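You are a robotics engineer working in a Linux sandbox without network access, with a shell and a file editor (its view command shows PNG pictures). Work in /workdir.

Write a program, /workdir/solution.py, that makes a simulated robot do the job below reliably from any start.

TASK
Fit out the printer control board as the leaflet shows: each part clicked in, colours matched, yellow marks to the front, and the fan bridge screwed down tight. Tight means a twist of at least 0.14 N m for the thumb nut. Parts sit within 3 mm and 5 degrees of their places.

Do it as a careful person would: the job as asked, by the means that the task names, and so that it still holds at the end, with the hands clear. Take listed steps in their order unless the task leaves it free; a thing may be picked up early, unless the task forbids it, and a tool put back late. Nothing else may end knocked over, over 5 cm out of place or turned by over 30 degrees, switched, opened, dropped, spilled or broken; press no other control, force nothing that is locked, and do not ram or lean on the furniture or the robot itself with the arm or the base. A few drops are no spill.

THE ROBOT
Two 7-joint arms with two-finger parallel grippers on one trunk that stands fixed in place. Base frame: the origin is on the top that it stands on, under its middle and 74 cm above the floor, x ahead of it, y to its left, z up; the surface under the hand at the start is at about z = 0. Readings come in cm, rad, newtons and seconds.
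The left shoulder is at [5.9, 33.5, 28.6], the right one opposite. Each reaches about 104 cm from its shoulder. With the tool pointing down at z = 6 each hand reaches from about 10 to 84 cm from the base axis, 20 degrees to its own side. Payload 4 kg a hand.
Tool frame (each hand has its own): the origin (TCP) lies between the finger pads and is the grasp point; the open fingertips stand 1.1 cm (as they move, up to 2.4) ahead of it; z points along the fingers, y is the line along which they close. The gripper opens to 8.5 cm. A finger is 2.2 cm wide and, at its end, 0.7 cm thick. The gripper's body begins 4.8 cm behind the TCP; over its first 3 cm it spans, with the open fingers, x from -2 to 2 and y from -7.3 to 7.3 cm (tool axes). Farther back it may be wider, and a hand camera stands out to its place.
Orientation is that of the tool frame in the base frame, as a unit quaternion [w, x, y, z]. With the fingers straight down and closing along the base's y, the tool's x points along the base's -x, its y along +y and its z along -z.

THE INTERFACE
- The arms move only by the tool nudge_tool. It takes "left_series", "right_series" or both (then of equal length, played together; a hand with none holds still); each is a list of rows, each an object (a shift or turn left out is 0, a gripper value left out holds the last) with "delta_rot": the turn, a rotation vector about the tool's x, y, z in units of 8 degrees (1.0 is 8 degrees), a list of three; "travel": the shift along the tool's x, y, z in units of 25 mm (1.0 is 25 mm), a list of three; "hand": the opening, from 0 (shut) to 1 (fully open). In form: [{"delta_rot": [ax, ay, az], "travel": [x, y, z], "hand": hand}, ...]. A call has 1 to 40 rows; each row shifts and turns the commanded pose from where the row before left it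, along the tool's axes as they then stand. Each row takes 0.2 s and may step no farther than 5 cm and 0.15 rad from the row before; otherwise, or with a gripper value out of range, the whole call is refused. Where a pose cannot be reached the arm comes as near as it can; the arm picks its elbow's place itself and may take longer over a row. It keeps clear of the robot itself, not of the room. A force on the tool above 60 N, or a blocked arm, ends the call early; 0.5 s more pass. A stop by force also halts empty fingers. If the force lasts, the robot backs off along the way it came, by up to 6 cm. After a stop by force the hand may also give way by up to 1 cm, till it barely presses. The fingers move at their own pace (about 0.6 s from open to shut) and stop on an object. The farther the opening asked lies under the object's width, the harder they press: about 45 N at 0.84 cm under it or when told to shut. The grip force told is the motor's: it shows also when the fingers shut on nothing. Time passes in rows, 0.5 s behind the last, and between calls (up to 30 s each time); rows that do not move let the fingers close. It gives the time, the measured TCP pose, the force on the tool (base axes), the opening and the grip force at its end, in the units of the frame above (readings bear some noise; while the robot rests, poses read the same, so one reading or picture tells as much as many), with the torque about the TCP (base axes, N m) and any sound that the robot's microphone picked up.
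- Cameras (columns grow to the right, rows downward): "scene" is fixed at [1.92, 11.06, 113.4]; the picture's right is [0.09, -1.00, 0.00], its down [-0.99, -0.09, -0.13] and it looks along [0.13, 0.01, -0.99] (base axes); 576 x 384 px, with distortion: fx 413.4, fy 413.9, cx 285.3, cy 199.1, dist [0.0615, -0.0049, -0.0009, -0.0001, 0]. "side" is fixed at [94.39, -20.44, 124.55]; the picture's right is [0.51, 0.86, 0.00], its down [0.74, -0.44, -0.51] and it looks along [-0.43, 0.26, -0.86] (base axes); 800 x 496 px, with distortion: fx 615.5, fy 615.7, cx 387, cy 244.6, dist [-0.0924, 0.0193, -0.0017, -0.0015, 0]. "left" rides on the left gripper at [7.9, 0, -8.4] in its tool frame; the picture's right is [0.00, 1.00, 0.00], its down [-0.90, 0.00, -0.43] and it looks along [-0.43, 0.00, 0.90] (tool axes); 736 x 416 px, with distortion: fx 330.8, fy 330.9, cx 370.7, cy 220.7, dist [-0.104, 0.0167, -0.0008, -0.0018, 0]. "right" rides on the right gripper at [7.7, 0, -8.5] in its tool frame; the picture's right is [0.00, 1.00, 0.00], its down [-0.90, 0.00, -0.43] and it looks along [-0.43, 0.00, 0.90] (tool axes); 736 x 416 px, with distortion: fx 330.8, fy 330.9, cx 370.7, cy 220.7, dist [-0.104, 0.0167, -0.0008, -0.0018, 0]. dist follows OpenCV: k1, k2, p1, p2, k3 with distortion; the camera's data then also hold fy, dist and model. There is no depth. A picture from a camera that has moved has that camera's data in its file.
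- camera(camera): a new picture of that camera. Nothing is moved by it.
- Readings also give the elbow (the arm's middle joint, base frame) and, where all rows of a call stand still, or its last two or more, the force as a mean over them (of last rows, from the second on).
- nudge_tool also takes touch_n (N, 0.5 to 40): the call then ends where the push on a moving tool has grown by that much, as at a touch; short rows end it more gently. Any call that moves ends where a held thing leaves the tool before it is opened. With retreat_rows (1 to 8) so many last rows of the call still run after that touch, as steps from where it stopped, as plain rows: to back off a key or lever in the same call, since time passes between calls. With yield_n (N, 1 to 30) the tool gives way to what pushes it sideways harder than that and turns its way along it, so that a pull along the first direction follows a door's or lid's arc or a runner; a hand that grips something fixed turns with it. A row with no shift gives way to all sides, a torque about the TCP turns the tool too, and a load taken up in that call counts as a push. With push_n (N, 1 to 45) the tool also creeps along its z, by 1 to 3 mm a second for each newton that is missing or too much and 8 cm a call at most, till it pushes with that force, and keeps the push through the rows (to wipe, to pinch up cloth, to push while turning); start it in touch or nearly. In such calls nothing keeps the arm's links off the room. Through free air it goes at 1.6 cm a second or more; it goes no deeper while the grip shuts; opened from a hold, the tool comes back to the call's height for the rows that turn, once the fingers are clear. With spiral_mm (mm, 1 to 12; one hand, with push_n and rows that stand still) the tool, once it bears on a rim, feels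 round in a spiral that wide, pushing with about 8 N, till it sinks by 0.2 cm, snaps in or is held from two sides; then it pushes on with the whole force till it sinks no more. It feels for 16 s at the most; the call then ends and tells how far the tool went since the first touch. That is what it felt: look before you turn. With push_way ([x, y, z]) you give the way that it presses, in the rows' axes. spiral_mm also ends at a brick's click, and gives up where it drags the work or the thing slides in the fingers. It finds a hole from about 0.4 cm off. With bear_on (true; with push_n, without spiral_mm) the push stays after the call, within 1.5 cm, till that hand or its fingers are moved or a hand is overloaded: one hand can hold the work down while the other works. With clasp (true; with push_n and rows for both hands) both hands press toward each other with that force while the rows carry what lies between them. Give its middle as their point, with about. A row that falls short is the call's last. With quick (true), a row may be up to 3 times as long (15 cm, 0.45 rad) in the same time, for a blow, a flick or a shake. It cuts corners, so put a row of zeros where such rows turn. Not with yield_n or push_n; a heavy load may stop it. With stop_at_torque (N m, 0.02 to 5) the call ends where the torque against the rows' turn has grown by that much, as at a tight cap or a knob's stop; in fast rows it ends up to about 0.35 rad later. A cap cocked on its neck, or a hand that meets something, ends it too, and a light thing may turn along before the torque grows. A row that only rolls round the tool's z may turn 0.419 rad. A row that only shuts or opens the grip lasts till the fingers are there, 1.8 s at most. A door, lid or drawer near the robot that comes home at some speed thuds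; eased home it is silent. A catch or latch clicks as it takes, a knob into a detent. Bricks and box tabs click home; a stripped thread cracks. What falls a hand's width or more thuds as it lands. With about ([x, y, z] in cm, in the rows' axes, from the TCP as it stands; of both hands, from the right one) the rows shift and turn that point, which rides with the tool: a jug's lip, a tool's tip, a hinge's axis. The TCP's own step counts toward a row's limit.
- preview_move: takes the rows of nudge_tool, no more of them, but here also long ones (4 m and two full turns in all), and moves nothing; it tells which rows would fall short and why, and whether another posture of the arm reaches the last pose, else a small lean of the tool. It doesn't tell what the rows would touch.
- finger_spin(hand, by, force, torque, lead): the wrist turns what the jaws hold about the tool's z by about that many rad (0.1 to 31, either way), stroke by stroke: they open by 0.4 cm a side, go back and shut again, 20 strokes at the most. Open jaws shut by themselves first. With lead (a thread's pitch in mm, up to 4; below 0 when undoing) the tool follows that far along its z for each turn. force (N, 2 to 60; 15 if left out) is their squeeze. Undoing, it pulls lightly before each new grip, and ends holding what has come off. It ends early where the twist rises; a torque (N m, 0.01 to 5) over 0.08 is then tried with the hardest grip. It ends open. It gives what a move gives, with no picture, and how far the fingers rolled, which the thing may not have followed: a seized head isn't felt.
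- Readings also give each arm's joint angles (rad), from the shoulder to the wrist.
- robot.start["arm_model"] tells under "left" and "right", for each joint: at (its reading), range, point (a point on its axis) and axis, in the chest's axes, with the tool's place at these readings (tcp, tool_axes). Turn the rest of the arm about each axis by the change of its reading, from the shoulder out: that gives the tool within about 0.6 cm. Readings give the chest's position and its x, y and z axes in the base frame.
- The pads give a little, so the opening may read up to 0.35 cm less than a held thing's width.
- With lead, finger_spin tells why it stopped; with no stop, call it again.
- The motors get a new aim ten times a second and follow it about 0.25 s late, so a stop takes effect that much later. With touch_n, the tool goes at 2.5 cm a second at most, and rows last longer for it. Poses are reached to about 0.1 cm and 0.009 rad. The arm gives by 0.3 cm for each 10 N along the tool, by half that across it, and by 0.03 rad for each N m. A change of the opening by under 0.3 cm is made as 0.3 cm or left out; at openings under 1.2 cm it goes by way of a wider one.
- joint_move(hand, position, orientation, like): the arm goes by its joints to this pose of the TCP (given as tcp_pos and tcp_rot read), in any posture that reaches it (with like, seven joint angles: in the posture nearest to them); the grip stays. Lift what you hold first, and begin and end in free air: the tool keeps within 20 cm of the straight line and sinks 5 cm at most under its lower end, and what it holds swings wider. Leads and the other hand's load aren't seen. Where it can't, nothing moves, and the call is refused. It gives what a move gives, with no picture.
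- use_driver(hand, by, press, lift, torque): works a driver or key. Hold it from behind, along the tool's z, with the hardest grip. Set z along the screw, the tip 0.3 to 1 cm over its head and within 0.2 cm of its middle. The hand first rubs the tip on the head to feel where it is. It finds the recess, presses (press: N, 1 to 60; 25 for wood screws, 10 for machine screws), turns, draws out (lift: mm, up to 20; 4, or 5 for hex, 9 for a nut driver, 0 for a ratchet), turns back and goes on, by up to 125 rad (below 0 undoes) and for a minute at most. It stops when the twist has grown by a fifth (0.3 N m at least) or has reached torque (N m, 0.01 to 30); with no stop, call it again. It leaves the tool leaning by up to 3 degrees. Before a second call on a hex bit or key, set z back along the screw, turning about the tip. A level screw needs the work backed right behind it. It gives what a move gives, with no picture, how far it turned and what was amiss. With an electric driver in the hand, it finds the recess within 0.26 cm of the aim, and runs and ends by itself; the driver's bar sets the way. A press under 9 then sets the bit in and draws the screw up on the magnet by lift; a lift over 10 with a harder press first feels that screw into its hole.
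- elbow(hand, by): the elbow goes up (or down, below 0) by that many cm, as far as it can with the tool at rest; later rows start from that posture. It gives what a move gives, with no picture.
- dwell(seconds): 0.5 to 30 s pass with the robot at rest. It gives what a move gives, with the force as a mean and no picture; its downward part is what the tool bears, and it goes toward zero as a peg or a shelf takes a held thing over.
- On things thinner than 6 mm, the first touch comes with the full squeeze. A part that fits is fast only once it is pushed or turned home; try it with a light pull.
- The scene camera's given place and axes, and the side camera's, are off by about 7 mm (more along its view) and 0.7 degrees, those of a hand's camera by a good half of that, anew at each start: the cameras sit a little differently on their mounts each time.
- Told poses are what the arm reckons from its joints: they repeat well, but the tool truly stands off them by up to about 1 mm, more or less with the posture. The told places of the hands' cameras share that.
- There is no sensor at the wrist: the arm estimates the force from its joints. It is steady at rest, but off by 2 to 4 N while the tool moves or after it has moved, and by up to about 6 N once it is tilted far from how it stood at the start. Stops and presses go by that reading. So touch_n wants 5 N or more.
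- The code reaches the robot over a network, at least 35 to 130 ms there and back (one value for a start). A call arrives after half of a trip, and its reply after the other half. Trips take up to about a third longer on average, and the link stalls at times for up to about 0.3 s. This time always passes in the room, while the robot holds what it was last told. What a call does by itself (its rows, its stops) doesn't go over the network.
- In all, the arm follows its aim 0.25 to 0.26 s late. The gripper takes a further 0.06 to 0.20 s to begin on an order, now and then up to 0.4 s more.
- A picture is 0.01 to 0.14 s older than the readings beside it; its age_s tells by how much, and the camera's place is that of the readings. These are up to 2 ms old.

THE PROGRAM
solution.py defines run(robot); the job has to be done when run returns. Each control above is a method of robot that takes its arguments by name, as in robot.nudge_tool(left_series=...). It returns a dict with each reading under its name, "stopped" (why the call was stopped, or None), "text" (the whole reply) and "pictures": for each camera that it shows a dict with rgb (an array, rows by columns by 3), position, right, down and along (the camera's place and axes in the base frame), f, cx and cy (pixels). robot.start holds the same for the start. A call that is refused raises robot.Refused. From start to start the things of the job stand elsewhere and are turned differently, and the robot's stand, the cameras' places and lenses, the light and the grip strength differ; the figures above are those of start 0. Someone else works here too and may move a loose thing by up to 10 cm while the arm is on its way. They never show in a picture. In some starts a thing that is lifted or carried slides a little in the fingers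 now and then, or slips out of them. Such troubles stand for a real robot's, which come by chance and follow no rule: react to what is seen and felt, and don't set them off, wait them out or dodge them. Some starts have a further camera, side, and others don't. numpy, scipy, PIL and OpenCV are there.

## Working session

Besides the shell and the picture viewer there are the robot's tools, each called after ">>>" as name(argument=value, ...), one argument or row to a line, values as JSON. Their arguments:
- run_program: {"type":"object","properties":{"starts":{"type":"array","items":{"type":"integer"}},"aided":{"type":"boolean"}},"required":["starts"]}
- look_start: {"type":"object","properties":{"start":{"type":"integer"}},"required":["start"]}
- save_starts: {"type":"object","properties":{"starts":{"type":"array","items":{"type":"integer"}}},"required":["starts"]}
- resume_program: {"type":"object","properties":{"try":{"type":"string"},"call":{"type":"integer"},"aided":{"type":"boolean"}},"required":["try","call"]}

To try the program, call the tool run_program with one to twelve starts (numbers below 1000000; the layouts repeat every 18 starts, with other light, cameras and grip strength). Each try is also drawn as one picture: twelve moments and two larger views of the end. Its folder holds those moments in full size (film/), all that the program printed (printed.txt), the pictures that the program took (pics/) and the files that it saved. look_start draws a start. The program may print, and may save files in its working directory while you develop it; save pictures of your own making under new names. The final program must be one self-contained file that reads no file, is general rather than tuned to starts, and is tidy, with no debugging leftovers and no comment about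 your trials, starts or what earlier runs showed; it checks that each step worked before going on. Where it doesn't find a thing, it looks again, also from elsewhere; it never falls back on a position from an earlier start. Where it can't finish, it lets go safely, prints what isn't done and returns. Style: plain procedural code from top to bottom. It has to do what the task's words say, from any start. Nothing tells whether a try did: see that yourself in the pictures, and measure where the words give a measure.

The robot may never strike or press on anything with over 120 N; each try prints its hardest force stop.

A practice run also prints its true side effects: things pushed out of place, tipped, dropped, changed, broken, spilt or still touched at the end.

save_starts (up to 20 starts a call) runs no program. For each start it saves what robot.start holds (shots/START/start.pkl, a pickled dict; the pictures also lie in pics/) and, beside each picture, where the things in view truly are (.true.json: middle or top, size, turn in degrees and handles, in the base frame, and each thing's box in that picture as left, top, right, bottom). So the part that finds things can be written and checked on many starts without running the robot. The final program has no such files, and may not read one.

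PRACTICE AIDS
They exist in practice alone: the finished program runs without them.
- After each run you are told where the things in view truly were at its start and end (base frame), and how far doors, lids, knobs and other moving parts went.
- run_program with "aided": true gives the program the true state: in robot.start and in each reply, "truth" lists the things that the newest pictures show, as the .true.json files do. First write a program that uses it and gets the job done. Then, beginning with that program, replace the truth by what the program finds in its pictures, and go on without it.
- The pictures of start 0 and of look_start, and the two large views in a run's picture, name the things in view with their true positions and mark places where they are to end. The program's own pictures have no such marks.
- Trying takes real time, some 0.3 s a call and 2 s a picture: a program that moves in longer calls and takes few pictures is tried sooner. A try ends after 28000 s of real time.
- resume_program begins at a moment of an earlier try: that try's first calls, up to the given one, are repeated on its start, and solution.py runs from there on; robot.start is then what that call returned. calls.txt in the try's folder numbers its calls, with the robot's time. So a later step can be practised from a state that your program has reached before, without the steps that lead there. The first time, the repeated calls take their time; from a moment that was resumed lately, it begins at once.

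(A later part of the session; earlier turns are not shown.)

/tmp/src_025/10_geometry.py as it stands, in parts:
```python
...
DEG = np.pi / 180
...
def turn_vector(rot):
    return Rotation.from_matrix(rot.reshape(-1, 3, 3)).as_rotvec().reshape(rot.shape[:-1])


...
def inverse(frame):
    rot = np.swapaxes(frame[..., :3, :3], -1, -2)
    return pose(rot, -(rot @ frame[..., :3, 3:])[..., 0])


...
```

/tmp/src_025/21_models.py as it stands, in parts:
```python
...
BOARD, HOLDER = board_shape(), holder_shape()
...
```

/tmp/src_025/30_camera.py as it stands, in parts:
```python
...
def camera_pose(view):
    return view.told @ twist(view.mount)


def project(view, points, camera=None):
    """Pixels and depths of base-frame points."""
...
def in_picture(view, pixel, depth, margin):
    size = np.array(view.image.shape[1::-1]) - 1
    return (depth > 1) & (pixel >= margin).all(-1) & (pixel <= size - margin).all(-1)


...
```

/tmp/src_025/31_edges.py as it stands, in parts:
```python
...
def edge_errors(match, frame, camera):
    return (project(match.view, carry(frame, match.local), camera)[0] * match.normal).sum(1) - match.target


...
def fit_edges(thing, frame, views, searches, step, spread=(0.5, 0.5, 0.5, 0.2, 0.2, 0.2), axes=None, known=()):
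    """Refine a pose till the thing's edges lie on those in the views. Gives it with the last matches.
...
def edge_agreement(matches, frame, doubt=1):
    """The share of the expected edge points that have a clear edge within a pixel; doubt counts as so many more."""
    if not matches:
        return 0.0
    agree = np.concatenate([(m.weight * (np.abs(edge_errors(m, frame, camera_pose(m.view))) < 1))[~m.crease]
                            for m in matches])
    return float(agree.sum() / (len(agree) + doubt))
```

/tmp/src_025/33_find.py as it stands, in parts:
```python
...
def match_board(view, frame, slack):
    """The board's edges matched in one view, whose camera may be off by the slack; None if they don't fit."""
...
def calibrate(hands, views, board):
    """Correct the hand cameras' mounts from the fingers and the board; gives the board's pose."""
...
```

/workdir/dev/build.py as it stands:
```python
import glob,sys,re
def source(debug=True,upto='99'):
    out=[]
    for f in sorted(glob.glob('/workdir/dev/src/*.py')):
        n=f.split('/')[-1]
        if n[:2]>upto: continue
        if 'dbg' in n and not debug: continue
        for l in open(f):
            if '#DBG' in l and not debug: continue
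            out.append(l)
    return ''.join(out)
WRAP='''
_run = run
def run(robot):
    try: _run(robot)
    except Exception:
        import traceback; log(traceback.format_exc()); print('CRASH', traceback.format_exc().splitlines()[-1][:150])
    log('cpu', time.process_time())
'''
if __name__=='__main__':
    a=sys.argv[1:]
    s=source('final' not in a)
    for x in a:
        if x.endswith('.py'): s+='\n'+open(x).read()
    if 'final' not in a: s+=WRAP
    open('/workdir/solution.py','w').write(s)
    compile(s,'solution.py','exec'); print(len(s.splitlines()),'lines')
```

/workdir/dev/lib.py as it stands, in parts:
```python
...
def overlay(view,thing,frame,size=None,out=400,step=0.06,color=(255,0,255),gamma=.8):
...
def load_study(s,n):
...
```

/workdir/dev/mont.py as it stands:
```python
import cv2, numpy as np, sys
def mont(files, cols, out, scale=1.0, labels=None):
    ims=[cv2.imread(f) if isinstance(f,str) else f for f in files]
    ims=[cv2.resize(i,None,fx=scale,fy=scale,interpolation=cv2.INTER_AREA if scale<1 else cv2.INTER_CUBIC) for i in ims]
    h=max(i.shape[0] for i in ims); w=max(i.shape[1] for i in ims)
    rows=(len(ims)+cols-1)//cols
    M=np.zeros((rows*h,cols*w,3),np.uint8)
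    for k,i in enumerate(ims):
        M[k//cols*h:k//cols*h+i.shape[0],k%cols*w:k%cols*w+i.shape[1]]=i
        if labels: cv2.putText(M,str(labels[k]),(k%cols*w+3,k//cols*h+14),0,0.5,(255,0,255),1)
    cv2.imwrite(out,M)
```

```bash
cd /workdir/dev; cat src/80_fit.py src/90_run.py; cat lg.sh summ.py ins.sh endtruth.py lib.py ed.py
```

```text
# ---------------------------------------------------------------- fitting parts

THREAD = 0.55  # how far a nut is screwed down from where it meets the thread
PITCH = 1.0  # mm
FULL_TURN = 38.0  # about the turn that takes a nut all the way down
TIGHT = 0.2  # N m, with a margin over the 0.14 that is asked


def ways_to_seat(cell, hand):
    return seat_postures(cell, hand, hand.held, inverse(hand.held.in_hand)[None], np.array([hand.gap]), 0)


def carry_to_seat(cell, hand):
    """Bring the held part above its place. Gives the seat's pose on the board, or None."""
    ways, above = ways_to_seat(cell, hand), shift(z=entry_height(hand.held) + HOVER)
    for k in np.argsort(effort(cell, hand, ways.joints) - 4 * ways.room)[:5]:
        goal = ways.seat[k] @ inverse(hand.held.in_hand)
        if go(cell, hand, ways.joints[k], above @ goal, onward=[goal]) and not rows_fall_short(cell, hand, [goal]):
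            return inverse(cell.board) @ ways.seat[k]
    return None


def see_board(cell, hand):
    """The board's pose as a new view from the hand has it, which takes out the arm's own small error there."""
    view = take_view(cell, hand)
    known = [(p.thing, p.frame) for p in cell.parts if p.fitted]
    known += [(hand.held.thing, view.tool @ hand.held.in_hand)] if hand.held else []
    frame, matches = fit_edges(BOARD, cell.board, [view], (5, 3, 2), 0.3, (0.3, 0.3, 0.01, 1e-4, 1e-4, 0.01), known=known)
    log("   board seen", (inverse(cell.board) @ frame)[:3, 3], turn_vector((inverse(cell.board) @ frame)[:3, :3]) / DEG, edge_agreement(matches, frame))  #DBG
    return frame if edge_agreement(matches, frame) > 0.3 else cell.board


def push_down(cell, hand, force, **options):
    """Push straight down with a force for a second or so. Gives how far the tool has sunk."""
    before = hand.tool[2, 3]
    play(cell, hand, [{}] * 5, push_n=force, push_way=(-hand.tool[2, :3]).tolist(), **options)
    log("      push", force, options, "sank", before - hand.tool[2, 3], hand.force)  #DBG
    return before - hand.tool[2, 3]


def bare_spot(cell, hand, seat):
    """The nearest pose, turned like the seat, in which the held part stands on the bare board; or None."""
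    part, things = hand.held, obstacles(cell)
    places = np.stack(np.meshgrid(np.arange(-104, 105) / 10, np.arange(-64, 65) / 10, [0.0]), -1)[:, :, 0]
    columns = carry(cell.board, places.reshape(-1, 1, 3) + np.outer([0.05, 1.15], Z))
    bare = (room_clearance(things, columns, np.zeros(2), False, 0.1) > 0.01).reshape(places.shape[:2])
    footprint = np.ones(2 * np.round(10 * bounds(part.thing)[1][1::-1] + 3).astype(int) + 1)
    margin = cv2.distanceTransform(cv2.erode(bare.astype(np.uint8), footprint, borderValue=0), cv2.DIST_L2, 3) / 10
    frames = pose(seat[:3, :3], carry(cell.board, places[margin > 0] + entry_height(part) * Z))
    costs = np.linalg.norm((frames - seat)[:, :3, 3], axis=1) - 10 * np.minimum(margin[margin > 0], 0.35)
    frames = frames[best_of_each(np.round(frames[:, :2, 3]), -costs)]
    tools = frames @ inverse(part.in_hand)
    free = np.flatnonzero(hand_clearance(tools, np.full(len(tools), hand.gap), things) > 0.15)
    return next((frames[k] for k in free[:6] if not rows_fall_short(cell, hand, tools[k, None])), None)


def gauge(cell, hand, seat):
    """Touch the bare board with the held part, to feel how far it stands out of the fingers.

    The hand's camera has told on which line of sight the part is; the touch tells where on that line.
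    False if the part cannot be sitting in the fingers as it seemed to."""
    part, spot = hand.held, bare_spot(cell, hand, seat)
    if spot is None:
        log("   no gauge spot")  #DBG
        return True
    start, touch = hand.tool, spot @ inverse(part.in_hand)
    over = [pose(tool[:3, :3], [*tool[:2, 3], touch[2, 3] + STUD_TOP + 0.6]) for tool in (start, touch)]
    slide(cell, hand, *over, shift(z=1.0) @ touch, shift(z=0.4) @ touch)
    push_down(cell, hand, 8)
    sight = carry(hand.tool @ part.in_hand, bounds(part.thing)[1][2] / 2 * Z) - carry(hand.tool, hand.camera[:3, 3])
    shorter = touch[2, 3] - hand.tool[2, 3]
    log("   gauge", shorter, "at", carry(inverse(cell.board), spot[:3, 3]))  #DBG
    part.in_hand = pose(at=shorter * sight @ hand.tool[:3, :3] / sight[2]) @ part.in_hand
    slide(cell, hand, *over[::-1], shift(z=max(-shorter, 0)) @ start)
    return abs(shorter) < 0.55


def press_home(cell, hand, part, seat, clicks):
    """Press on the middle of a part that stands in its socket, with the shut fingertips, till it has clicked in."""
    target = pose(upright(hand.tool), carry(seat, (bounds(part.thing)[1][2] + finger_tip(0)) * Z))
    slide(cell, hand, shift(z=entry_height(part) + 1.0) @ target)
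    set_gap(cell, hand, 0)
    slide(cell, hand, shift(z=-0.2) @ target, step=0.3, touch_n=8)
    for force in (20, 30, 40):
        push_down(cell, hand, force)
        if cell.clicks > clicks:
            break
    log("   pressed", (hand.tool - target)[:3, 3], hand.force, cell.clicks - clicks)  #DBG
    slide(cell, hand, shift(z=4) @ target)


def click_in(cell, hand, part, seat):
    """Push a held part into its socket, feeling round for it if it bears on the rim, and press it home."""
    clicks, goal = cell.clicks, seat @ inverse(part.in_hand)
    in_slot = goal[2, 3] + entry_height(part) - 0.09
    stands_alone = "driver" in part.name or "processor" in part.name
    push_down(cell, hand, 7)
    if hand.tool[2, 3] > in_slot:
        push_down(cell, hand, 13, spiral_mm=2.5)
    for force in (13, 19) if stands_alone else (13, 19, 26, 33):
        if cell.clicks == clicks and hand.tool[2, 3] < in_slot:
            push_down(cell, hand, force)
    moved = (hand.tool - goal)[:3, 3]
    log("   sunk to", inverse(cell.board)[:3, :3] @ moved, "of", entry_height(part), "clicks", cell.clicks - clicks)  #DBG
    if cell.clicks > clicks or (stands_alone and moved[2] < 0.25 and np.linalg.norm(moved[:2]) < 0.3):
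        let_go(cell, hand, 0.9)
        slide(cell, hand, shift(z=3) @ hand.tool, step=1.0)
        press_home(cell, hand, part, seat, clicks)
        part.fitted = cell.clicks > clicks


def slip_on(cell, hand, part, seat):
    """Let a held spacer or the bridge down over the studs, feeling round for them if it bears on their tops."""
    goal = seat @ inverse(part.in_hand)
    slide(cell, hand, shift(z=-0.5) @ goal, step=0.4, touch_n=6)
    log("      touch at", (hand.tool - goal)[:3, 3])  #DBG
    if hand.tool[2, 3] - goal[2, 3] > 0.25:
        push_down(cell, hand, 10, spiral_mm=4)
    log("   sunk to", inverse(cell.board)[:3, :3] @ (hand.tool - goal)[:3, 3], "of", entry_height(part))  #DBG
    height = hand.tool[2, 3] - goal[2, 3]
    if height < 0.6:
        let_go(cell, hand, 0.9)
        slide(cell, hand, shift(z=entry_height(part) + 1) @ hand.tool, step=1.0)
        part.fitted = is_in_place(cell, hand, part, seat, abs(height) < 0.25)


def is_in_place(cell, hand, part, seat, felt):
    """Whether a new view from the hand shows the part at its seat; less will do where it has been felt there."""
    views, known = [take_view(cell, hand)], known_things(cell, part)
    fit = refit(part.thing, seat, views, closeups_of(part.thing, seat, views, known, 0.8), known,
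                [0.3, 0.3, 0.02, 0.01, 0.01, 0.02], np.eye(3))
    log("   in place", (fit.frame - seat)[:3, 3], "colours", fit.colours, "edges", fit.edges, felt); dump("fit", dict(what="placed", name=part.name, frame=fit.frame, n=1))  #DBG
    if felt:
        return fit.colours > 0 or fit.edges > 0.5
    return is_convincing(fit) and is_like(part.thing, fit.frame, seat, 0.4, 0.1)


def roll_room(hand):
    """How far the wrist can still turn the tool about its z."""
    if hand.axes[6] @ hand.home[:3, 2] > 0:
        return hand.limits[1, 6] - hand.joints[6]
    return hand.joints[6] - hand.limits[0, 6]


def tighten(cell, hand):
    """Turn a nut till its twist rises to that of a tight one twice running. Gives the turn up to each such rise."""
    rolled, rises, running = 0.0, [], 0
    for _ in range(10):
        angle = 1.5 if running or (rises and rolled > 0.8 * FULL_TURN) else 4 * np.pi
        squeeze = min(20 + 10 * (len(rises) - running), 40)
        reply = note_readings(cell, cell.robot.finger_spin(
            hand=hand.name, by=angle, force=squeeze, torque=TIGHT, lead=PITCH))
        rolled += reply.get("fingers rolled", 0.0)
        running = running + 1 if "torque asked" in str(reply["stopped"]) else 0
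        rises += [rolled] if running else []
        if running == 2 or rolled > 1.3 * FULL_TURN:
            break
    return rises


def is_on_stud(part, frame, seat):
    """Whether a part is a nut that sits on its stud in this pose; from there it cannot simply be lifted."""
    offset = (frame - seat)[:3, 3]
    return is_nut(part) and frame[2, 2] > 0.95 and np.linalg.norm(offset[:2]) < 0.6 and offset[2] < THREAD + 0.55


def screw_down(cell, hand, part, seat):
    """Take a held nut that sits on its stud anew from straight above, and turn it till it is tight."""
    centred = pose(upright(hand.tool), carry(hand.tool @ part.in_hand, (0.45 + finger_tip(hand.gap)) * Z))
    let_go(cell, hand, 0.9)
    slide(cell, hand, centred, centred @ pose(turn(min(roll_room(hand) - 1.5, 0) * Z)), step=0.5)
    rises = []
    if grip(cell, hand, 2 * bounds(part.thing)[1][0]):
        play(cell, hand, [{"delta_rot": [0, 0, 1]}] * 7, push_n=5)
        rises = tighten(cell, hand)
    set_gap(cell, hand, 3.2)
    slide(cell, hand, shift(z=3) @ hand.tool, step=1.0)
    part.fitted = bool(rises) and (rises[-1] > 0.7 * FULL_TURN or is_in_place(cell, hand, part, seat, False))
    part.frame, part.failed_grips = seat, []


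def screw_on(cell, hand, part, seat):
    """Set a held nut on its stud, feeling round for the stud if it bears on its top, and screw it down."""
    goal = seat @ inverse(part.in_hand)
    slide(cell, hand, shift(z=0.2) @ goal, step=0.2, touch_n=6)
    push_down(cell, hand, 7)
    if hand.tool[2, 3] - goal[2, 3] > THREAD + 0.15:
        push_down(cell, hand, 8, spiral_mm=3)
    log("   sunk to", inverse(cell.board)[:3, :3] @ (hand.tool - goal)[:3, 3], "of", entry_height(part))  #DBG
    if hand.tool[2, 3] - goal[2, 3] < THREAD + 0.25 and is_on_stud(part, hand.tool @ part.in_hand, seat):
        screw_down(cell, hand, part, seat)


def aim_aside(part):
    """A small shift across the part's slots, which is a different one at each try."""
    lowest = part.thing.half[(part.thing.middle - part.thing.half)[:, 2].argmin()]
    return pose(at=(0, 0, 0.13, -0.13)[part.tries % 4] * (X if lowest[0] < lowest[1] else Y))


def put_in(cell, hand):
    """Set the held part into its place and make it fast. If it doesn't go in, lift it off and look at it again."""
    part = hand.held
    place = carry_to_seat(cell, hand)
    seat = None if place is None else see_board(cell, hand) @ place
    if seat is None or not (on_studs(part) or gauge(cell, hand, seat)):
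        part.misses += 4
        return
    above = shift(z=entry_height(part) + 0.3) @ seat @ aim_aside(part) @ inverse(part.in_hand)
    part.tries, part.misses = part.tries + 1, part.misses + 2
    if not slide(cell, hand, shift(z=0.5) @ above, above, step=0.3, touch_n=8)["stopped"]:
        settle(cell, hand, above)
    (screw_on if is_nut(part) else slip_on if on_studs(part) else click_in)(cell, hand, part, seat)
    if hand.held is None:
        part.frame = cell.board @ place
    else:
        slide(cell, hand, shift(z=1.2) @ above, step=0.5)
        go_to_best(cell, [(hand, pose(hand.tool[:3, :3], open_spots(cell, 6.0, 4)), 0)])
        see_in_hand(cell, hand)


def fit_part(cell, part):
    """Take the next step that a part needs, whatever has become of it, till it is fitted."""
    log("====", part.name); cell.tag = part.name  #DBG
    searches = 0
    for step in range(36):
        hand = next((h for h in cell.hands if h.held is part), None)
        cell.setbacks = max(step - 2, 0)
        try:
            if hand is None and part.frame is None:
                searches += 1
                if searches > 6:
                    break
                search_for(cell, part)
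            elif hand is None:
                pick_up(cell, part)
            elif is_on_stud(part, hand.tool @ part.in_hand, seats(cell, part)[0]):
                screw_down(cell, hand, part, seats(cell, part)[0])
            elif part.misses > 3:
                set_down(cell, hand)
            elif len(ways_to_seat(cell, hand).grip):
                put_in(cell, hand)
            elif not hand_over(cell, hand):
                set_down(cell, hand)
        except (Slipped, cell.robot.Refused) as trouble:
            log("   SLIPPED", repr(trouble))  #DBG
            continue
        if part.fitted:
            break
    return part.fitted


# ---------------------------------------------------------------- the job

def stand_clear(cell):
    """Put down whatever is still held and lift both hands well away from the work."""
    for hand in cell.hands:
        try:
            if hand.held is not None:
                set_down(cell, hand)
        except Slipped:
            pass
        spots = np.array([hand.tool[:3, 3] * [1, 1, 0] + [0, hand.side * y, 30] for y in (0, 10, 20)])
        go_to_best(cell, [(hand, pose(upright(hand.tool), spots), 0)])


def run(robot):
    cell = make_cell(robot)
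    if study_table(cell):
        for part in cell.parts:
            if not fit_part(cell, part):
                break
    stand_clear(cell)
    undone = [part.name for part in cell.parts if not part.fitted]
    print("Not fitted: " + ", ".join(undone) if undone else "All parts are fitted and both nuts are tight.")
#!/bin/bash
# lg.sh run_dir [from-pattern] [n]
sed -n "/${2:-saved studied}/,\$p" /workdir/runs/$1/log.txt | grep -v "push clock\|saved\|seat room" | sed "s/; the commanded pose[^'\"]*//; s/stopped in row [0-9]* ([a-z]* hand): //; s/the \(left\|right\) tool went since the first touch/went/; s/  */ /g; s/|[ 0-9]*\]/]/" | cut -c1-${W:-170} | head -${3:-80}
import sys,re,glob
for d in sorted(glob.glob('/workdir/runs/%s_start*'%sys.argv[1])):
    L=open(d+'/log.txt').read().splitlines()
    out=[];cur=None
    for l in L:
        m=re.match(r'\[ *(\d+)\|',l)
        if '====' in l:
            cur=dict(n=''.join(w[:3] for w in l.split('==== ')[1].split()[:2]),t=int(m.group(1)),ev=''); out.append(cur)
        elif cur:
            if m: cur['e']=int(m.group(1))
            for k,c in (('looked','l'),('NO PICK','N'),('  grip ','g'),('offered','o'),('sunk to','i'),('pressed','P'),('set down','D'),('SLIPPED','!'),('search ','S'),('GAVE UP','X'),('CRASH','C'),('touched','t'),('above 60','F'),('no route','r')):
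                if k in l: cur['ev']+=c
    print(d.split('start')[-1],'study',out[0]['t'] if out else None,' '.join('%s:%s'%(c['n'],c['ev']) for c in out if c['ev'] not in ('lgogi','lgi','lgig')), L[-1])
#!/bin/bash
for d in /workdir/runs/$1_start*; do echo -n "--- ${d##*start}"; grep -h "====\|push \|sunk to\|pressed\|gauge" $d/log.txt | grep -v "push clock" | sed 's/^\[[ 0-9|]*\] *//; s/  */ /g' | awk '/====/{printf "\n%s %s:",$2,substr($3,1,4); next} /gauge/{printf " G%s",$2; next} /push 8 {}/{next} /push/{printf " p%s%s=%s",$2,($3=="{}"?"":"S"),($3=="{}"?$5:$6); next} /sunk/{sub(/sunk to /,""); sub(/of.*clicks/,"c"); printf " %s;",$0; next} /pressed/{printf " P%s;",$NF}' | cut -c1-${W:-260}; echo; done
import sys,glob,pickle
for d in sorted(glob.glob('/workdir/runs/%s_start*'%sys.argv[1])):
    f=open(d+'/dump.pkl','rb'); T={}
    while True:
        try: n,t,o=pickle.load(f)
        except EOFError: break
        if n=='view' and o.get('truth'):
            for x in o['truth']:
                if 'nut' not in x['name'] and 'spacer' not in x['name']: T[x['name']]=x
    print(d.split('start')[-1],' '.join('%s %.1f/%d'%(k[:7],x['centre'][2],x['tilt']) for k,x in T.items() if 2.2<x['centre'][2]<7))
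import sys,pickle,time,json,glob,os
sys.path.insert(0,'/workdir/dev')
from build import source
open('/tmp/_src.py','w').write(source())
exec(compile(source(),'/tmp/_src.py','exec'))
from mont import mont
np.set_printoptions(precision=3,suppress=True,linewidth=170)
def Rq(q): return Rotation.from_quat([q[1],q[2],q[3],q[0]]).as_matrix()
def bgr(im): return np.ascontiguousarray((im if im.dtype==np.uint8 else (np.clip(im,0,1)*255).astype(np.uint8))[:,:,::-1])
def overlay(view,thing,frame,size=None,out=400,step=0.06,color=(255,0,255),gamma=.8):
    cam=camera_pose(view); eye=cam[:3,3]
    s,pl,_=edge_points(thing,carry(inverse(frame),eye),step)
    P=carry(frame,thing.middle[s]+thing.half[s]*pl)
    vis=paint_along(thing,frame,eye,unit(P-eye),view.hiders)[0]>np.linalg.norm(P-eye,axis=1)-.03
    px,d=project(view,P); ok=in_picture(view,px,d,-20); px,vis=(px[ok],vis[ok]) if ok.any() else (px,vis)
    c=(px.min(0)+px.max(0))/2; w=size or (px.max(0)-px.min(0)).max()*1.35+10
    k=out/w; M=np.array([[-k,0,out/2+k*c[0]],[0,-k,out/2+k*c[1]]])
    im=cv2.warpAffine(bgr((view.image/255.)**gamma),M,(out,out),flags=cv2.INTER_CUBIC)
    for u in px[vis]@M[:,:2].T+M[:,2]:
        if 0<=u[0]<out-1 and 0<=u[1]<out-1: im[int(round(u[1])),int(round(u[0]))]=color
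    return im
def load_dump(path):
    out=[]
    with open(path if path.endswith('.pkl') else path+'/dump.pkl','rb') as f:
        while True:
            try: out.append(pickle.load(f))
            except EOFError: break
    return out
def unpack(d,mounts=None):
    v=Record(**d)
    if not hasattr(v,'gain'):
        v.gain=table_gain(v.image,table_gain(v.image,np.ones(3)/255,.2),.09)
    v.hiders=[(Record(**t),f) for t,f in v.hiders]
    if mounts is not None: v.mount=mounts[v.hand]
    return v
def rundir(s,n='008'): return '/workdir/runs/%s_start%d'%(n,s)
def crop(v,p,size,out=260):
    px,d=project(v,np.array([p],float)); c=px[0]; k=out/(330.8/d[0]*size); M=np.array([[-k,0,out/2+k*c[0]],[0,-k,out/2+k*c[1]]])
    return cv2.warpAffine(bgr(v.image),M,(out,out),flags=cv2.INTER_CUBIC)
def log(*a): print(' '.join(np.array2string(x, precision=3, suppress_small=True, max_line_width=200) if isinstance(x, np.ndarray) else ('%.2f' % x if isinstance(x, (float, np.floating)) else str(x)) for x in a))
def dump(*a): pass
def load_views(s,n='008',mounts=None):
    hands=[Record(name=h,mount=np.zeros(6) if mounts is None else mounts[k].copy()) for k,h in enumerate(('left','right'))]
    V=[unpack(d,{h.name:h.mount for h in hands}) for nm,c,d in load_dump(rundir(s,n)) if nm=='view']
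    if not hasattr(V[0],'tool'):
        for h in hands:
            d=np.array([inverse(v.read)@v.told for v in V if v.hand==h.name]); h.camera=pose(Rotation.from_matrix(d[:,:3,:3]).mean().as_matrix(),np.median(d[:,:3,3],0))
            for v in V:
                if v.hand==h.name: v.tool=v.told@inverse(h.camera); v.hiders=[(finger_shape(v.gap),v.tool)]
    return hands,V
def yaw_of(F): return np.arctan2(F[1,0],F[0,0])/DEG
def kind_shape(n):
    w=n.split()
    if 'driver' in n: return driver_shape(w[0])
    if 'relay' in n: return relay_shape()
    if 'processor' in n: return processor_shape()
    if 'fuse' in n: return fuse_shape(w[0])
    if 'terminal' in n: return terminal_shape(w[0],2.03 if w[0]=='green' else 1.51)
    if 'spacer' in n: return spacer_shape()
    if 'nut' in n: return nut_shape()
    if 'fan' in n: return bridge_shape()
def tilt_of(F): return np.arccos(np.clip(F[2,2],-1,1))/DEG

def ortho(v,F,x,y,z,res=.04):
    g=np.stack(np.meshgrid(np.arange(*x,res),np.arange(y[1],y[0],-res),[z]),-1)[:,:,0]
    return bgr(sample(v.image,project(v,carry(F,g))[0]).astype(np.uint8))

def load_run(s,n,name='studied'):
    cell=load_cell(None,rundir(s,n)+'/%s.pkl'%name)
    V=[unpack(d,{h.name:h.mount for h in cell.hands}) for nm,c,d in load_dump(rundir(s,n)) if nm=='view']
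    return cell,V
def show_map(M,on): return np.stack([np.clip(128+60*layer(M,'pale'),0,255),np.clip(80+60*layer(M,'vague'),0,255),on*90],-1).astype(np.uint8)[::-1,::-1].transpose(1,0,2).copy()
def get_fits(n,s):
    F=[Record(**o) for o in pickle.load(open('/tmp/fits/%s_%d.pkl'%(n,s),'rb'))]
    parts={p.name:p for p in make_parts()}
    for f in F: f.views=[unpack(v) for v in f.views]; f.thing=parts[f.name].thing
    return F
def near_t(F,t): return min(F,key=lambda f:abs(f.t-t))
def load_study(s,n):
    cell=load_cell(None,rundir(s,n)+'/studied.pkl'); V=[]
    with open(rundir(s,n)+'/dump.pkl','rb') as f:
        while True:
            try: nm,c,d=pickle.load(f)
            except EOFError: break
            if nm=='view':
                if d.get('tag') not in ('survey','board'): break
                V.append(unpack(d,{h.name:h.mount for h in cell.hands}))
    return cell,V
def sub(f,a,b,n=1):
    f='/workdir/dev/src/'+f; s=open(f).read(); assert s.count(a)>=1,(f,a); open(f,'w').write(s.replace(a,b) if n==0 else s.replace(a,b,n))
def between(f,start,end,new):
    f='/workdir/dev/src/'+f; s=open(f).read(); i=s.index(start); j=s.index(end,i+1) if end else len(s); open(f,'w').write(s[:i]+new+s[j:])
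```

```bash
cd /workdir/runs; ls -d 0* | tr '\n' ' '; echo; grep -h "calibrate" 01[5-9]_*/log.txt | cut -c1-330; df -h /workdir | tail -1
```

```text
002_start0 003_start0 005_start0 005_start18 006_start0 008_start36 008_start37 008_start38 008_start39 008_start40 008_start41 008_start42 008_start43 008_start44 008_start45 008_start46 008_start47 009_start41 010_start48 010_start49 010_start50 010_start51 010_start52 010_start53 010_start54 011_start54 012_start54 012_start55 012_start68 012_start72 012_start74 013_start54 014_start90 014_start91 014_start92 014_start93 014_start94 014_start95 014_start96 014_start97 014_start98 015_start91 016_start96 017_start100 017_start99 018_start101 018_start102 018_start103 018_start104 018_start105 018_start106 018_start107 018_start109 018_start110 018_start111 018_start112 018_start114 019_start119 019_start120 019_start121 019_start122 019_start123 019_start124 019_start125 019_start127 019_start128 019_start129 019_start130 019_start132 020_start122 021_start122 022_start122 023_start122 024_start36 025_start36 
[  74| 123] calibrate 14 14 8 [ 0.1   0.17 -0.14  0.    0.01  0.   -0.04  0.12 -0.08 -0.    0.01  0.01 -0.2   0.13  0.    0.    0.    0.02] [0.9, 0.9, 0.4, 0.5, 0.4, 0.3, 0.6, 0.4, 0.4, 0.5, 0.4, 0.5, 0.4, 0.4] [0.8, 0.7, 0.7, 0.9, 0.9, 0.7, 0.8, 0.9]
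[  80| 122] calibrate 14 14 8 [-0.43  0.11  0.17 -0.    0.    0.   -0.29  0.25 -0.17 -0.    0.01  0.01 -0.31 -0.    0.   -0.    0.    0.01] [0.5, 0.4, 1.5, 0.6, 0.5, 0.5, 0.8, 0.5, 0.4, 0.5, 0.5, 0.4, 0.3, 0.3] [0.7, 0.7, 0.7, 1.0, 1.0, 0.8, 0.7, 1.1]
[  80| 172] calibrate 14 14 8 [ 0.26  0.11  0.28  0.01 -0.    0.    0.1  -0.03  0.31  0.01 -0.    0.   -0.16  0.02  0.    0.   -0.    0.01] [0.3, 3.0, 0.3, 0.4, 0.6, 0.5, 0.5, 0.4, 0.4, 0.4, 1.2, 0.6, 0.4, 0.4] [0.6, 0.6, 0.5, 0.7, 0.6, 0.6, 0.6, 0.6]
[  79| 163] calibrate 12 13 8 [-0.32  0.27 -0.54  0.   -0.    0.01 -0.22  0.22  0.02  0.   -0.    0.   -0.03 -0.14  0.   -0.   -0.    0.02] [0.4, 0.4, 0.5, 0.5, 0.4, 0.4, 0.4, 0.7, 0.4, 0.6, 0.6, 0.7] [0.5, 0.5, 0.6, 0.9, 0.8, 0.6, 0.6, 0.8]
[  89| 219] calibrate 12 13 8 [-0.29  0.36  0.15 -0.    0.    0.    0.25  0.23 -0.83 -0.01  0.    0.   -0.03 -0.17 -0.   -0.    0.   -0.01] [0.5, 0.4, 0.6, 0.5, 0.5, 0.6, 0.4, 0.4, 0.5, 0.4, 0.5, 0.9] [0.6, 0.7, 0.6, 1.0, 4.6, 0.7, 0.7, 0.8]
[  81| 228] calibrate 13 14 8 [ 0.12  0.07  0.12  0.   -0.   -0.   -0.03 -0.11 -0.12 -0.01  0.   -0.    0.04  0.04  0.    0.   -0.    0.02] [0.4, 0.3, 0.5, 0.5, 0.4, 0.8, 1.4, 0.5, 0.7, 0.3, 0.4, 0.3, 0.4] [1.2, 0.8, 0.9, 0.7, 0.7, 0.9, 0.9, 0.7]
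[  80| 171] calibrate 14 14 8 [-0.02  0.03 -0.37  0.    0.   -0.    0.01  0.17  0.58 -0.   -0.    0.    0.08 -0.19 -0.   -0.   -0.    0.02] [0.4, 0.9, 0.3, 0.3, 0.5, 0.4, 0.4, 0.4, 0.4, 0.7, 0.3, 0.4, 0.4, 2.5] [0.8, 0.7, 0.8, 1.1, 1.1, 0.7, 0.8, 1.1]
[  79| 146] calibrate 13 13 8 [ 0.38  0.28  0.41 -0.    0.   -0.    0.4   0.61 -0.1  -0.01  0.    0.   -0.25 -0.1   0.    0.   -0.    0.01] [0.5, 0.3, 0.4, 0.4, 0.3, 0.5, 0.5, 0.3, 0.8, 2.5, 0.5, 0.7, 0.7] [0.5, 0.6, 0.5, 0.5, 0.6, 0.6, 0.5, 0.6]
[  82| 167] calibrate 12 13 8 [-0.19  0.5   0.39  0.    0.01 -0.   -0.1   0.13  0.49  0.    0.   -0.   -0.04 -0.07  0.    0.    0.    0.02] [0.6, 1.2, 0.5, 2.2, 1.1, 0.5, 0.4, 0.8, 0.5, 0.4, 0.6, 0.6] [0.7, 0.6, 0.6, 0.8, 0.8, 0.7, 0.7, 0.9]
[  82| 186] calibrate 13 13 8 [ 0.11 -0.    0.06 -0.   -0.    0.   -0.61  0.09 -0.43  0.    0.   -0.    0.04 -0.1   0.    0.   -0.    0.01] [0.4, 0.3, 0.4, 0.4, 0.4, 0.4, 0.4, 0.5, 0.6, 0.3, 0.4, 0.3, 0.7] [0.6, 0.6, 0.5, 0.7, 1.3, 0.6, 0.7, 0.8]
[  74| 197] calibrate 11 14 8 [ 0.24  0.19 -0.63  0.   -0.    0.   -0.31  0.29  1.08  0.   -0.   -0.    0.27 -0.26  0.    0.   -0.   -0.02] [0.4, 0.5, 0.4, 0.5, 0.3, 0.3, 0.4, 0.4, 0.4, 0.5, 0.8] [1.0, 1.1, 1.0, 0.6, 0.6, 1.1, 1.0, 0.6]
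[  78| 165] calibrate 14 14 8 [-0.26 -0.02 -0.38  0.01 -0.   -0.    0.15 -0.08  0.46  0.    0.    0.01  0.09 -0.12  0.   -0.   -0.    0.02] [0.4, 1.5, 0.4, 0.5, 0.4, 0.4, 0.4, 0.4, 0.4, 0.6, 0.5, 0.5, 0.4, 0.4] [0.9, 1.1, 1.0, 1.2, 1.2, 1.1, 0.9, 0.9]
[  81| 169] calibrate 13 13 8 [ 0.   -0.34 -0.59 -0.01 -0.   -0.    0.   -0.62 -0.44 -0.   -0.    0.   -0.01 -0.21  0.    0.   -0.    0.  ] [0.8, 0.7, 0.4, 0.5, 0.4, 0.4, 0.7, 0.5, 0.4, 0.3, 0.6, 0.3, 0.5] [0.7, 0.6, 0.6, 0.8, 0.8, 0.6, 0.6, 0.7]
[  80| 203] calibrate 13 14 8 [ 0.08  0.61 -0.55 -0.01  0.01 -0.   -0.11  0.37 -0.33 -0.   -0.    0.    0.16 -0.06 -0.    0.   -0.   -0.01] [0.4, 0.5, 0.6, 0.4, 0.3, 0.3, 0.3, 0.6, 0.7, 0.4, 0.5, 0.4, 0.5] [0.9, 0.7, 0.7, 0.7, 0.8, 0.7, 0.7, 0.8]
[  72| 152] calibrate 12 14 8 [ 0.24  0.1   0.54 -0.01  0.01 -0.01 -0.49  0.16 -0.28  0.01 -0.01 -0.    0.19 -0.   -0.    0.   -0.    0.03] [0.4, 0.5, 0.4, 0.9, 0.5, 0.5, 0.5, 0.8, 0.6, 0.4, 0.5, 0.3] [0.6, 0.6, 0.5, 0.5, 0.5, 0.6, 0.5, 0.5]
[  78| 139] calibrate 13 13 8 [-0.04 -0.05 -0.11  0.   -0.    0.01 -0.13  0.34 -0.21 -0.    0.01 -0.   -0.24  0.35  0.    0.   -0.    0.02] [0.5, 0.5, 0.5, 0.6, 0.4, 0.4, 0.4, 0.4, 0.5, 0.9, 0.3, 0.4, 0.4] [0.6, 0.6, 0.6, 0.9, 1.0, 0.5, 0.5, 0.9]
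[  79| 191] calibrate 12 13 8 [ 0.06  0.2   0.1   0.   -0.01  0.   -0.19 -0.28 -0.51 -0.    0.   -0.   -0.1  -0.16  0.   -0.    0.    0.01] [0.4, 0.4, 0.4, 0.5, 0.5, 0.5, 0.4, 0.4, 0.6, 0.4, 0.3, 0.3] [0.5, 0.5, 0.5, 0.5, 0.5, 0.6, 0.5, 0.5]
[  76| 130] calibrate 13 14 8 [-0.14  0.28  0.5  -0.01  0.01  0.    0.07 -0.21  0.09 -0.   -0.01 -0.   -0.09  0.13  0.    0.   -0.    0.01] [0.7, 0.9, 0.3, 0.4, 0.3, 0.4, 0.5, 0.8, 0.6, 2.4, 0.4, 0.4, 0.3] [0.7, 0.6, 0.7, 0.7, 0.8, 0.8, 0.8, 0.7]
[  82| 167] calibrate 14 14 8 [ 0.08 -0.35  0.36  0.    0.01 -0.    0.02 -0.18 -0.16 -0.01  0.01  0.   -0.16 -0.2   0.    0.    0.    0.01] [0.4, 3.7, 0.4, 0.3, 3.7, 1.9, 0.4, 0.5, 0.7, 3.7, 1.1, 3.1, 5.4, 2.7] [0.7, 0.7, 0.6, 2.4, 2.3, 0.7, 0.6, 2.3]
[  81| 148] calibrate 13 13 8 [ 0.18  0.22 -0.04  0.    0.    0.   -0.09  0.49 -0.14  0.   -0.   -0.    0.18 -0.15  0.    0.   -0.    0.02] [0.5, 0.4, 0.5, 0.6, 0.4, 0.5, 0.4, 0.4, 0.6, 0.5, 0.4, 0.3, 0.4] [1.0, 1.0, 1.0, 0.6, 0.6, 1.1, 1.0, 0.7]
[  80| 141] calibrate 12 13 8 [-0.51 -0.12  0.08  0.    0.01 -0.    0.05  0.24  0.47  0.01  0.   -0.   -0.06  0.28  0.    0.    0.    0.  ] [0.4, 0.5, 0.7, 0.5, 0.6, 0.4, 0.4, 0.5, 1.0, 0.4, 0.7, 0.5] [0.6, 0.5, 0.6, 0.7, 0.8, 0.6, 0.6, 0.7]
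[  82| 163] calibrate 13 13 8 [ 0.07  0.   -0.33  0.    0.   -0.   -0.33  0.    0.1   0.    0.01 -0.    0.03  0.22  0.    0.    0.    0.01] [0.3, 0.4, 0.7, 0.4, 0.5, 0.4, 0.5, 0.4, 0.4, 0.3, 0.3, 0.3, 0.4] [0.8, 0.9, 0.7, 0.9, 1.0, 0.9, 0.7, 0.8]
[  71| 143] calibrate 13 14 8 [-0.37 -0.23  0.36  0.01  0.   -0.    0.06  0.09  0.42  0.    0.01  0.01  0.03  0.29  0.   -0.    0.    0.  ] [0.3, 0.5, 0.6, 0.6, 0.5, 0.5, 0.5, 0.4, 0.5, 0.3, 0.3, 0.5, 1.2] [0.9, 1.0, 0.9, 0.7, 0.6, 0.9, 0.9, 0.7]
[  70| 172] calibrate 14 14 8 [-0.27  0.34  0.57 -0.01 -0.    0.01 -0.43 -0.25  0.11  0.    0.    0.   -0.12  0.27 -0.    0.    0.   -0.  ] [1.0, 0.8, 0.5, 0.3, 0.5, 0.5, 0.6, 0.3, 0.4, 1.1, 3.5, 0.4, 0.5, 0.7] [0.8, 0.6, 0.7, 0.9, 0.9, 0.8, 0.8, 0.9]
[  78| 164] calibrate 13 13 8 [-0.19 -0.03 -0.32 -0.    0.01  0.    0.27 -0.6   0.29 -0.   -0.   -0.01  0.12  0.07  0.   -0.   -0.    0.02] [0.5, 0.5, 0.9, 0.8, 0.4, 0.5, 0.3, 0.4, 0.4, 0.5, 0.6, 0.9, 0.4] [1.0, 0.9, 0.9, 1.5, 1.3, 1.0, 0.9, 1.7]
[  82| 154] calibrate 13 14 8 [-0.07 -0.32 -0.   -0.   -0.01  0.    0.68 -0.15  0.75  0.   -0.    0.   -0.17  0.14  0.   -0.   -0.    0.02] [0.4, 0.4, 0.5, 0.4, 0.4, 0.3, 0.4, 0.5, 0.3, 0.5, 0.4, 1.0, 2.6] [0.9, 0.9, 0.8, 0.6, 0.6, 0.9, 0.9, 0.7]
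/dev/vda        252G   23G   60G  28% /
```

```bash
cd /workdir/dev; export OMP_NUM_THREADS=1; cat > cal3.py <<'EOF'
from lib import *
s=int(sys.argv[1]); n=sys.argv[2]
cell,V=load_study(s,n)
print(len(V),[(v.tag,v.hand) for v in V])
first=[k for k,v in enumerate(V) if v.tag=='board'][-1]+1
V=V[:first]
print('mounts',cell.hands[0].mount,cell.hands[1].mount)
board=cell.board
for k in range(2):
    board=calibrate(cell.hands,V,board)
    print('mounts',cell.hands[0].mount,cell.hands[1].mount, board[:3,3])
print('from zero')
for h in cell.hands: h.mount[:]=0
for k in range(3):
    t=time.time()
    board=calibrate(cell.hands,V,board)
    print('mounts',cell.hands[0].mount,cell.hands[1].mount, board[:3,3],time.time()-t)
EOF
PYTHONPATH=.:$PYTHONPATH python3 cal3.py 123 019
```

```text
16 [('survey', 'left'), ('survey', 'left'), ('survey', 'left'), ('survey', 'left'), ('survey', 'left'), ('survey', 'right'), ('survey', 'right'), ('survey', 'right'), ('survey', 'right'), ('survey', 'right'), ('board', 'left'), ('board', 'left'), ('board', 'left'), ('board', 'right'), ('board', 'right'), ('board', 'right')]
mounts [ 0.08  -0.35   0.363  0.003  0.009 -0.003] [ 0.022 -0.183 -0.155 -0.01   0.009  0.002]
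calibrate 14 14 8 [ 0.081 -0.345  0.351  0.003  0.008 -0.003  0.041 -0.161 -0.15  -0.009  0.009  0.002  0.007  0.005  0.002  0.     0.    -0.   ] [0.3, 1.0, 0.3, 0.3, 3.7, 2.0, 0.4, 0.4, 0.7, 3.5, 1.2, 3.1, 5.6, 2.8] [0.7, 0.7, 0.6, 1.7, 1.9, 0.6, 0.6, 1.9]
mounts [ 0.081 -0.345  0.351  0.003  0.008 -0.003] [ 0.041 -0.161 -0.15  -0.009  0.009  0.002] [35.376 -5.983  1.603]
calibrate 14 14 8 [ 0.081 -0.344  0.35   0.003  0.008 -0.003  0.04  -0.163 -0.15  -0.009  0.009  0.002  0.    -0.001  0.002  0.     0.    -0.   ] [0.3, 1.0, 0.3, 0.3, 3.7, 2.0, 0.4, 0.4, 0.7, 3.5, 1.2, 3.1, 5.6, 2.8] [0.6, 0.6, 0.6, 1.9, 1.9, 0.7, 0.6, 1.9]
mounts [ 0.081 -0.344  0.35   0.003  0.008 -0.003] [ 0.04  -0.163 -0.15  -0.009  0.009  0.002] [35.376 -5.983  1.605]
from zero
calibrate 14 14 8 [ 0.081 -0.335  0.338  0.003  0.008 -0.003  0.026 -0.221 -0.091 -0.01   0.01   0.001  0.019 -0.023  0.002  0.     0.    -0.002] [0.3, 3.6, 0.4, 0.5, 3.6, 2.0, 0.4, 0.4, 0.6, 0.7, 0.9, 3.3, 5.8, 3.5] [0.6, 0.7, 0.6, 2.3, 2.2, 0.7, 0.7, 2.3]
mounts [ 0.081 -0.335  0.338  0.003  0.008 -0.003] [ 0.026 -0.221 -0.091 -0.01   0.01   0.001] [35.353 -6.002  1.607] 5.780076265335083
calibrate 14 14 8 [ 0.081 -0.342  0.346  0.003  0.008 -0.003  0.044 -0.154 -0.155 -0.009  0.009  0.002 -0.019  0.024  0.002  0.     0.     0.002] [0.3, 1.0, 0.4, 0.3, 3.7, 2.0, 0.4, 0.4, 0.7, 3.6, 1.2, 3.1, 5.6, 2.8] [0.6, 0.7, 0.6, 1.7, 1.8, 0.7, 0.6, 1.7]
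mounts [ 0.081 -0.342  0.346  0.003  0.008 -0.003] [ 0.044 -0.154 -0.155 -0.009  0.009  0.002] [35.377 -5.983  1.608] 8.383948564529419
calibrate 14 14 8 [ 0.081 -0.342  0.345  0.003  0.008 -0.003  0.04  -0.16  -0.154 -0.009  0.009  0.002  0.    -0.001  0.002  0.     0.    -0.   ] [0.3, 1.0, 0.4, 0.3, 3.7, 2.0, 0.4, 0.4, 0.7, 3.5, 1.2, 3.1, 5.6, 2.8] [0.6, 0.7, 0.6, 1.9, 1.9, 0.7, 0.6, 1.9]
mounts [ 0.081 -0.342  0.345  0.003  0.008 -0.003] [ 0.04  -0.16  -0.154 -0.009  0.009  0.002] [35.375 -5.983  1.61 ] 8.7424898147583
```

```bash
cd /workdir/dev; export OMP_NUM_THREADS=1; cat mont.py; cat > cal4.py <<'EOF'
from lib import *
s=int(sys.argv[1]); n=sys.argv[2]
cell,V=load_study(s,n)
board=cell.board
ims=[]
for k,v in enumerate(V[:16]):
    if not in_picture(v,*project(v,board[:3,3]),0): continue
    m=match_board(v,board,0.7)
    fr,ms=fit_edges(BOARD,board,[v],(8,5,4,3,2),0.3,(1,1,1,.02,.02,.05))
    d=inverse(board)@fr
    print(k,v.hand,v.tag,v.told[:3,3].round(1),'n',m and len(m.weight),'res',m and np.median(np.abs(edge_errors(m,board,camera_pose(v)))).round(1),'own fit',d[:3,3].round(2),(turn_vector(d[:3,:3])/DEG).round(2),round(edge_agreement(ms,fr),2), v.lens, v.focal, v.centre)
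    if k>=10: ims.append(overlay(v,BOARD,board,out=600,step=0.08))
cv2.imwrite('/workdir/viz/cal4.png',np.vstack([np.hstack(ims[:3]),np.hstack(ims[3:6])]))
EOF
PYTHONPATH=.:$PYTHONPATH python3 cal4.py 123 019
```

```text
import cv2, numpy as np, sys
def mont(files, cols, out, scale=1.0, labels=None):
    ims=[cv2.imread(f) if isinstance(f,str) else f for f in files]
    ims=[cv2.resize(i,None,fx=scale,fy=scale,interpolation=cv2.INTER_AREA if scale<1 else cv2.INTER_CUBIC) for i in ims]
    h=max(i.shape[0] for i in ims); w=max(i.shape[1] for i in ims)
    rows=(len(ims)+cols-1)//cols
    M=np.zeros((rows*h,cols*w,3),np.uint8)
    for k,i in enumerate(ims):
        M[k//cols*h:k//cols*h+i.shape[0],k%cols*w:k%cols*w+i.shape[1]]=i
        if labels: cv2.putText(M,str(labels[k]),(k%cols*w+3,k//cols*h+14),0,0.5,(255,0,255),1)
    cv2.imwrite(out,M)
0 left survey [37.7 15.9 42. ] n 1124 res 0.4 own fit [-0.02  0.02 -0.01] [-0.32  0.01 -0.37] 0.84 [-0.104  0.017 -0.001 -0.002  0.   ] [330.8 330.9] [370.7 220.7]
1 left survey [12.6 16.  42. ] n 274 res 1.0 own fit [-0.04 -0.04 -0.03] [ 1.51 -0.83 -0.73] 0.73 [-0.104  0.017 -0.001 -0.002  0.   ] [330.8 330.9] [370.7 220.7]
4 left survey [36.4 36.1 42.1] n 1021 res 0.4 own fit [-0.02  0.    0.  ] [ 0.2   0.3  -0.37] 0.81 [-0.104  0.017 -0.001 -0.002  0.   ] [330.8 330.9] [370.7 220.7]
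5 right survey [ 38.4 -16.   42. ] n 1070 res 0.3 own fit [0.01 0.05 0.14] [ 0.04 -0.6   0.24] 0.9 [-0.104  0.017 -0.001 -0.002  0.   ] [330.8 330.9] [370.7 220.7]
6 right survey [ 13.5 -15.8  42. ] n 877 res 3.8 own fit [-0.51 -0.06  0.08] [ 0.53 -0.03  0.11] 0.77 [-0.104  0.017 -0.001 -0.002  0.   ] [330.8 330.9] [370.7 220.7]
7 right survey [ 15.5 -52.   42.2] n 391 res 2.0 own fit [ 0.06 -0.37  0.51] [ 1.27 -0.22 -0.04] 0.91 [-0.104  0.017 -0.001 -0.002  0.   ] [330.8 330.9] [370.7 220.7]
8 right survey [ 45.6 -50.1  42. ] n 1111 res 0.4 own fit [0.15 0.06 0.18] [ 0.4  -0.08  0.  ] 0.89 [-0.104  0.017 -0.001 -0.002  0.   ] [330.8 330.9] [370.7 220.7]
9 right survey [ 35.6 -36.1  41.9] n 1214 res 0.5 own fit [0.22 0.01 0.21] [0.81 0.43 0.02] 0.85 [-0.104  0.017 -0.001 -0.002  0.   ] [330.8 330.9] [370.7 220.7]
10 left board [26.6 -6.1 20.6] n 1283 res 0.7 own fit [ 0.03 -0.04  0.01] [ 0.08  0.08 -0.33] 0.7 [-0.104  0.017 -0.001 -0.002  0.   ] [330.8 330.9] [370.7 220.7]
11 left board [ 35.5 -10.1  22.2] n 1232 res 3.6 own fit [ 0.02 -0.1   0.  ] [-0.    0.15 -0.38] 0.77 [-0.104  0.017 -0.001 -0.002  0.   ] [330.8 330.9] [370.7 220.7]
12 left board [35.7  4.6 19.7] n 1254 res 1.1 own fit [ 0.07 -0.07 -0.01] [ 0.02  0.09 -0.41] 0.75 [-0.104  0.017 -0.001 -0.002  0.   ] [330.8 330.9] [370.7 220.7]
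13 right board [26.7 -6.  20.6] n 1338 res 3.1 own fit [-0.45  0.    0.09] [1.21 1.05 0.59] 0.72 [-0.104  0.017 -0.001 -0.002  0.   ] [330.8 330.9] [370.7 220.7]
14 right board [34.4 -9.8 22.3] n 1164 res 5.4 own fit [-0.46  0.09  0.05] [0.17 1.54 0.24] 0.72 [-0.104  0.017 -0.001 -0.002  0.   ] [330.8 330.9] [370.7 220.7]
15 right board [35.7  4.5 19.6] n 1207 res 2.7 own fit [-0.33  0.09  0.02] [ 1.08 -0.25  0.62] 0.76 [-0.104  0.017 -0.001 -0.002  0.   ] [330.8 330.9] [370.7 220.7]
```

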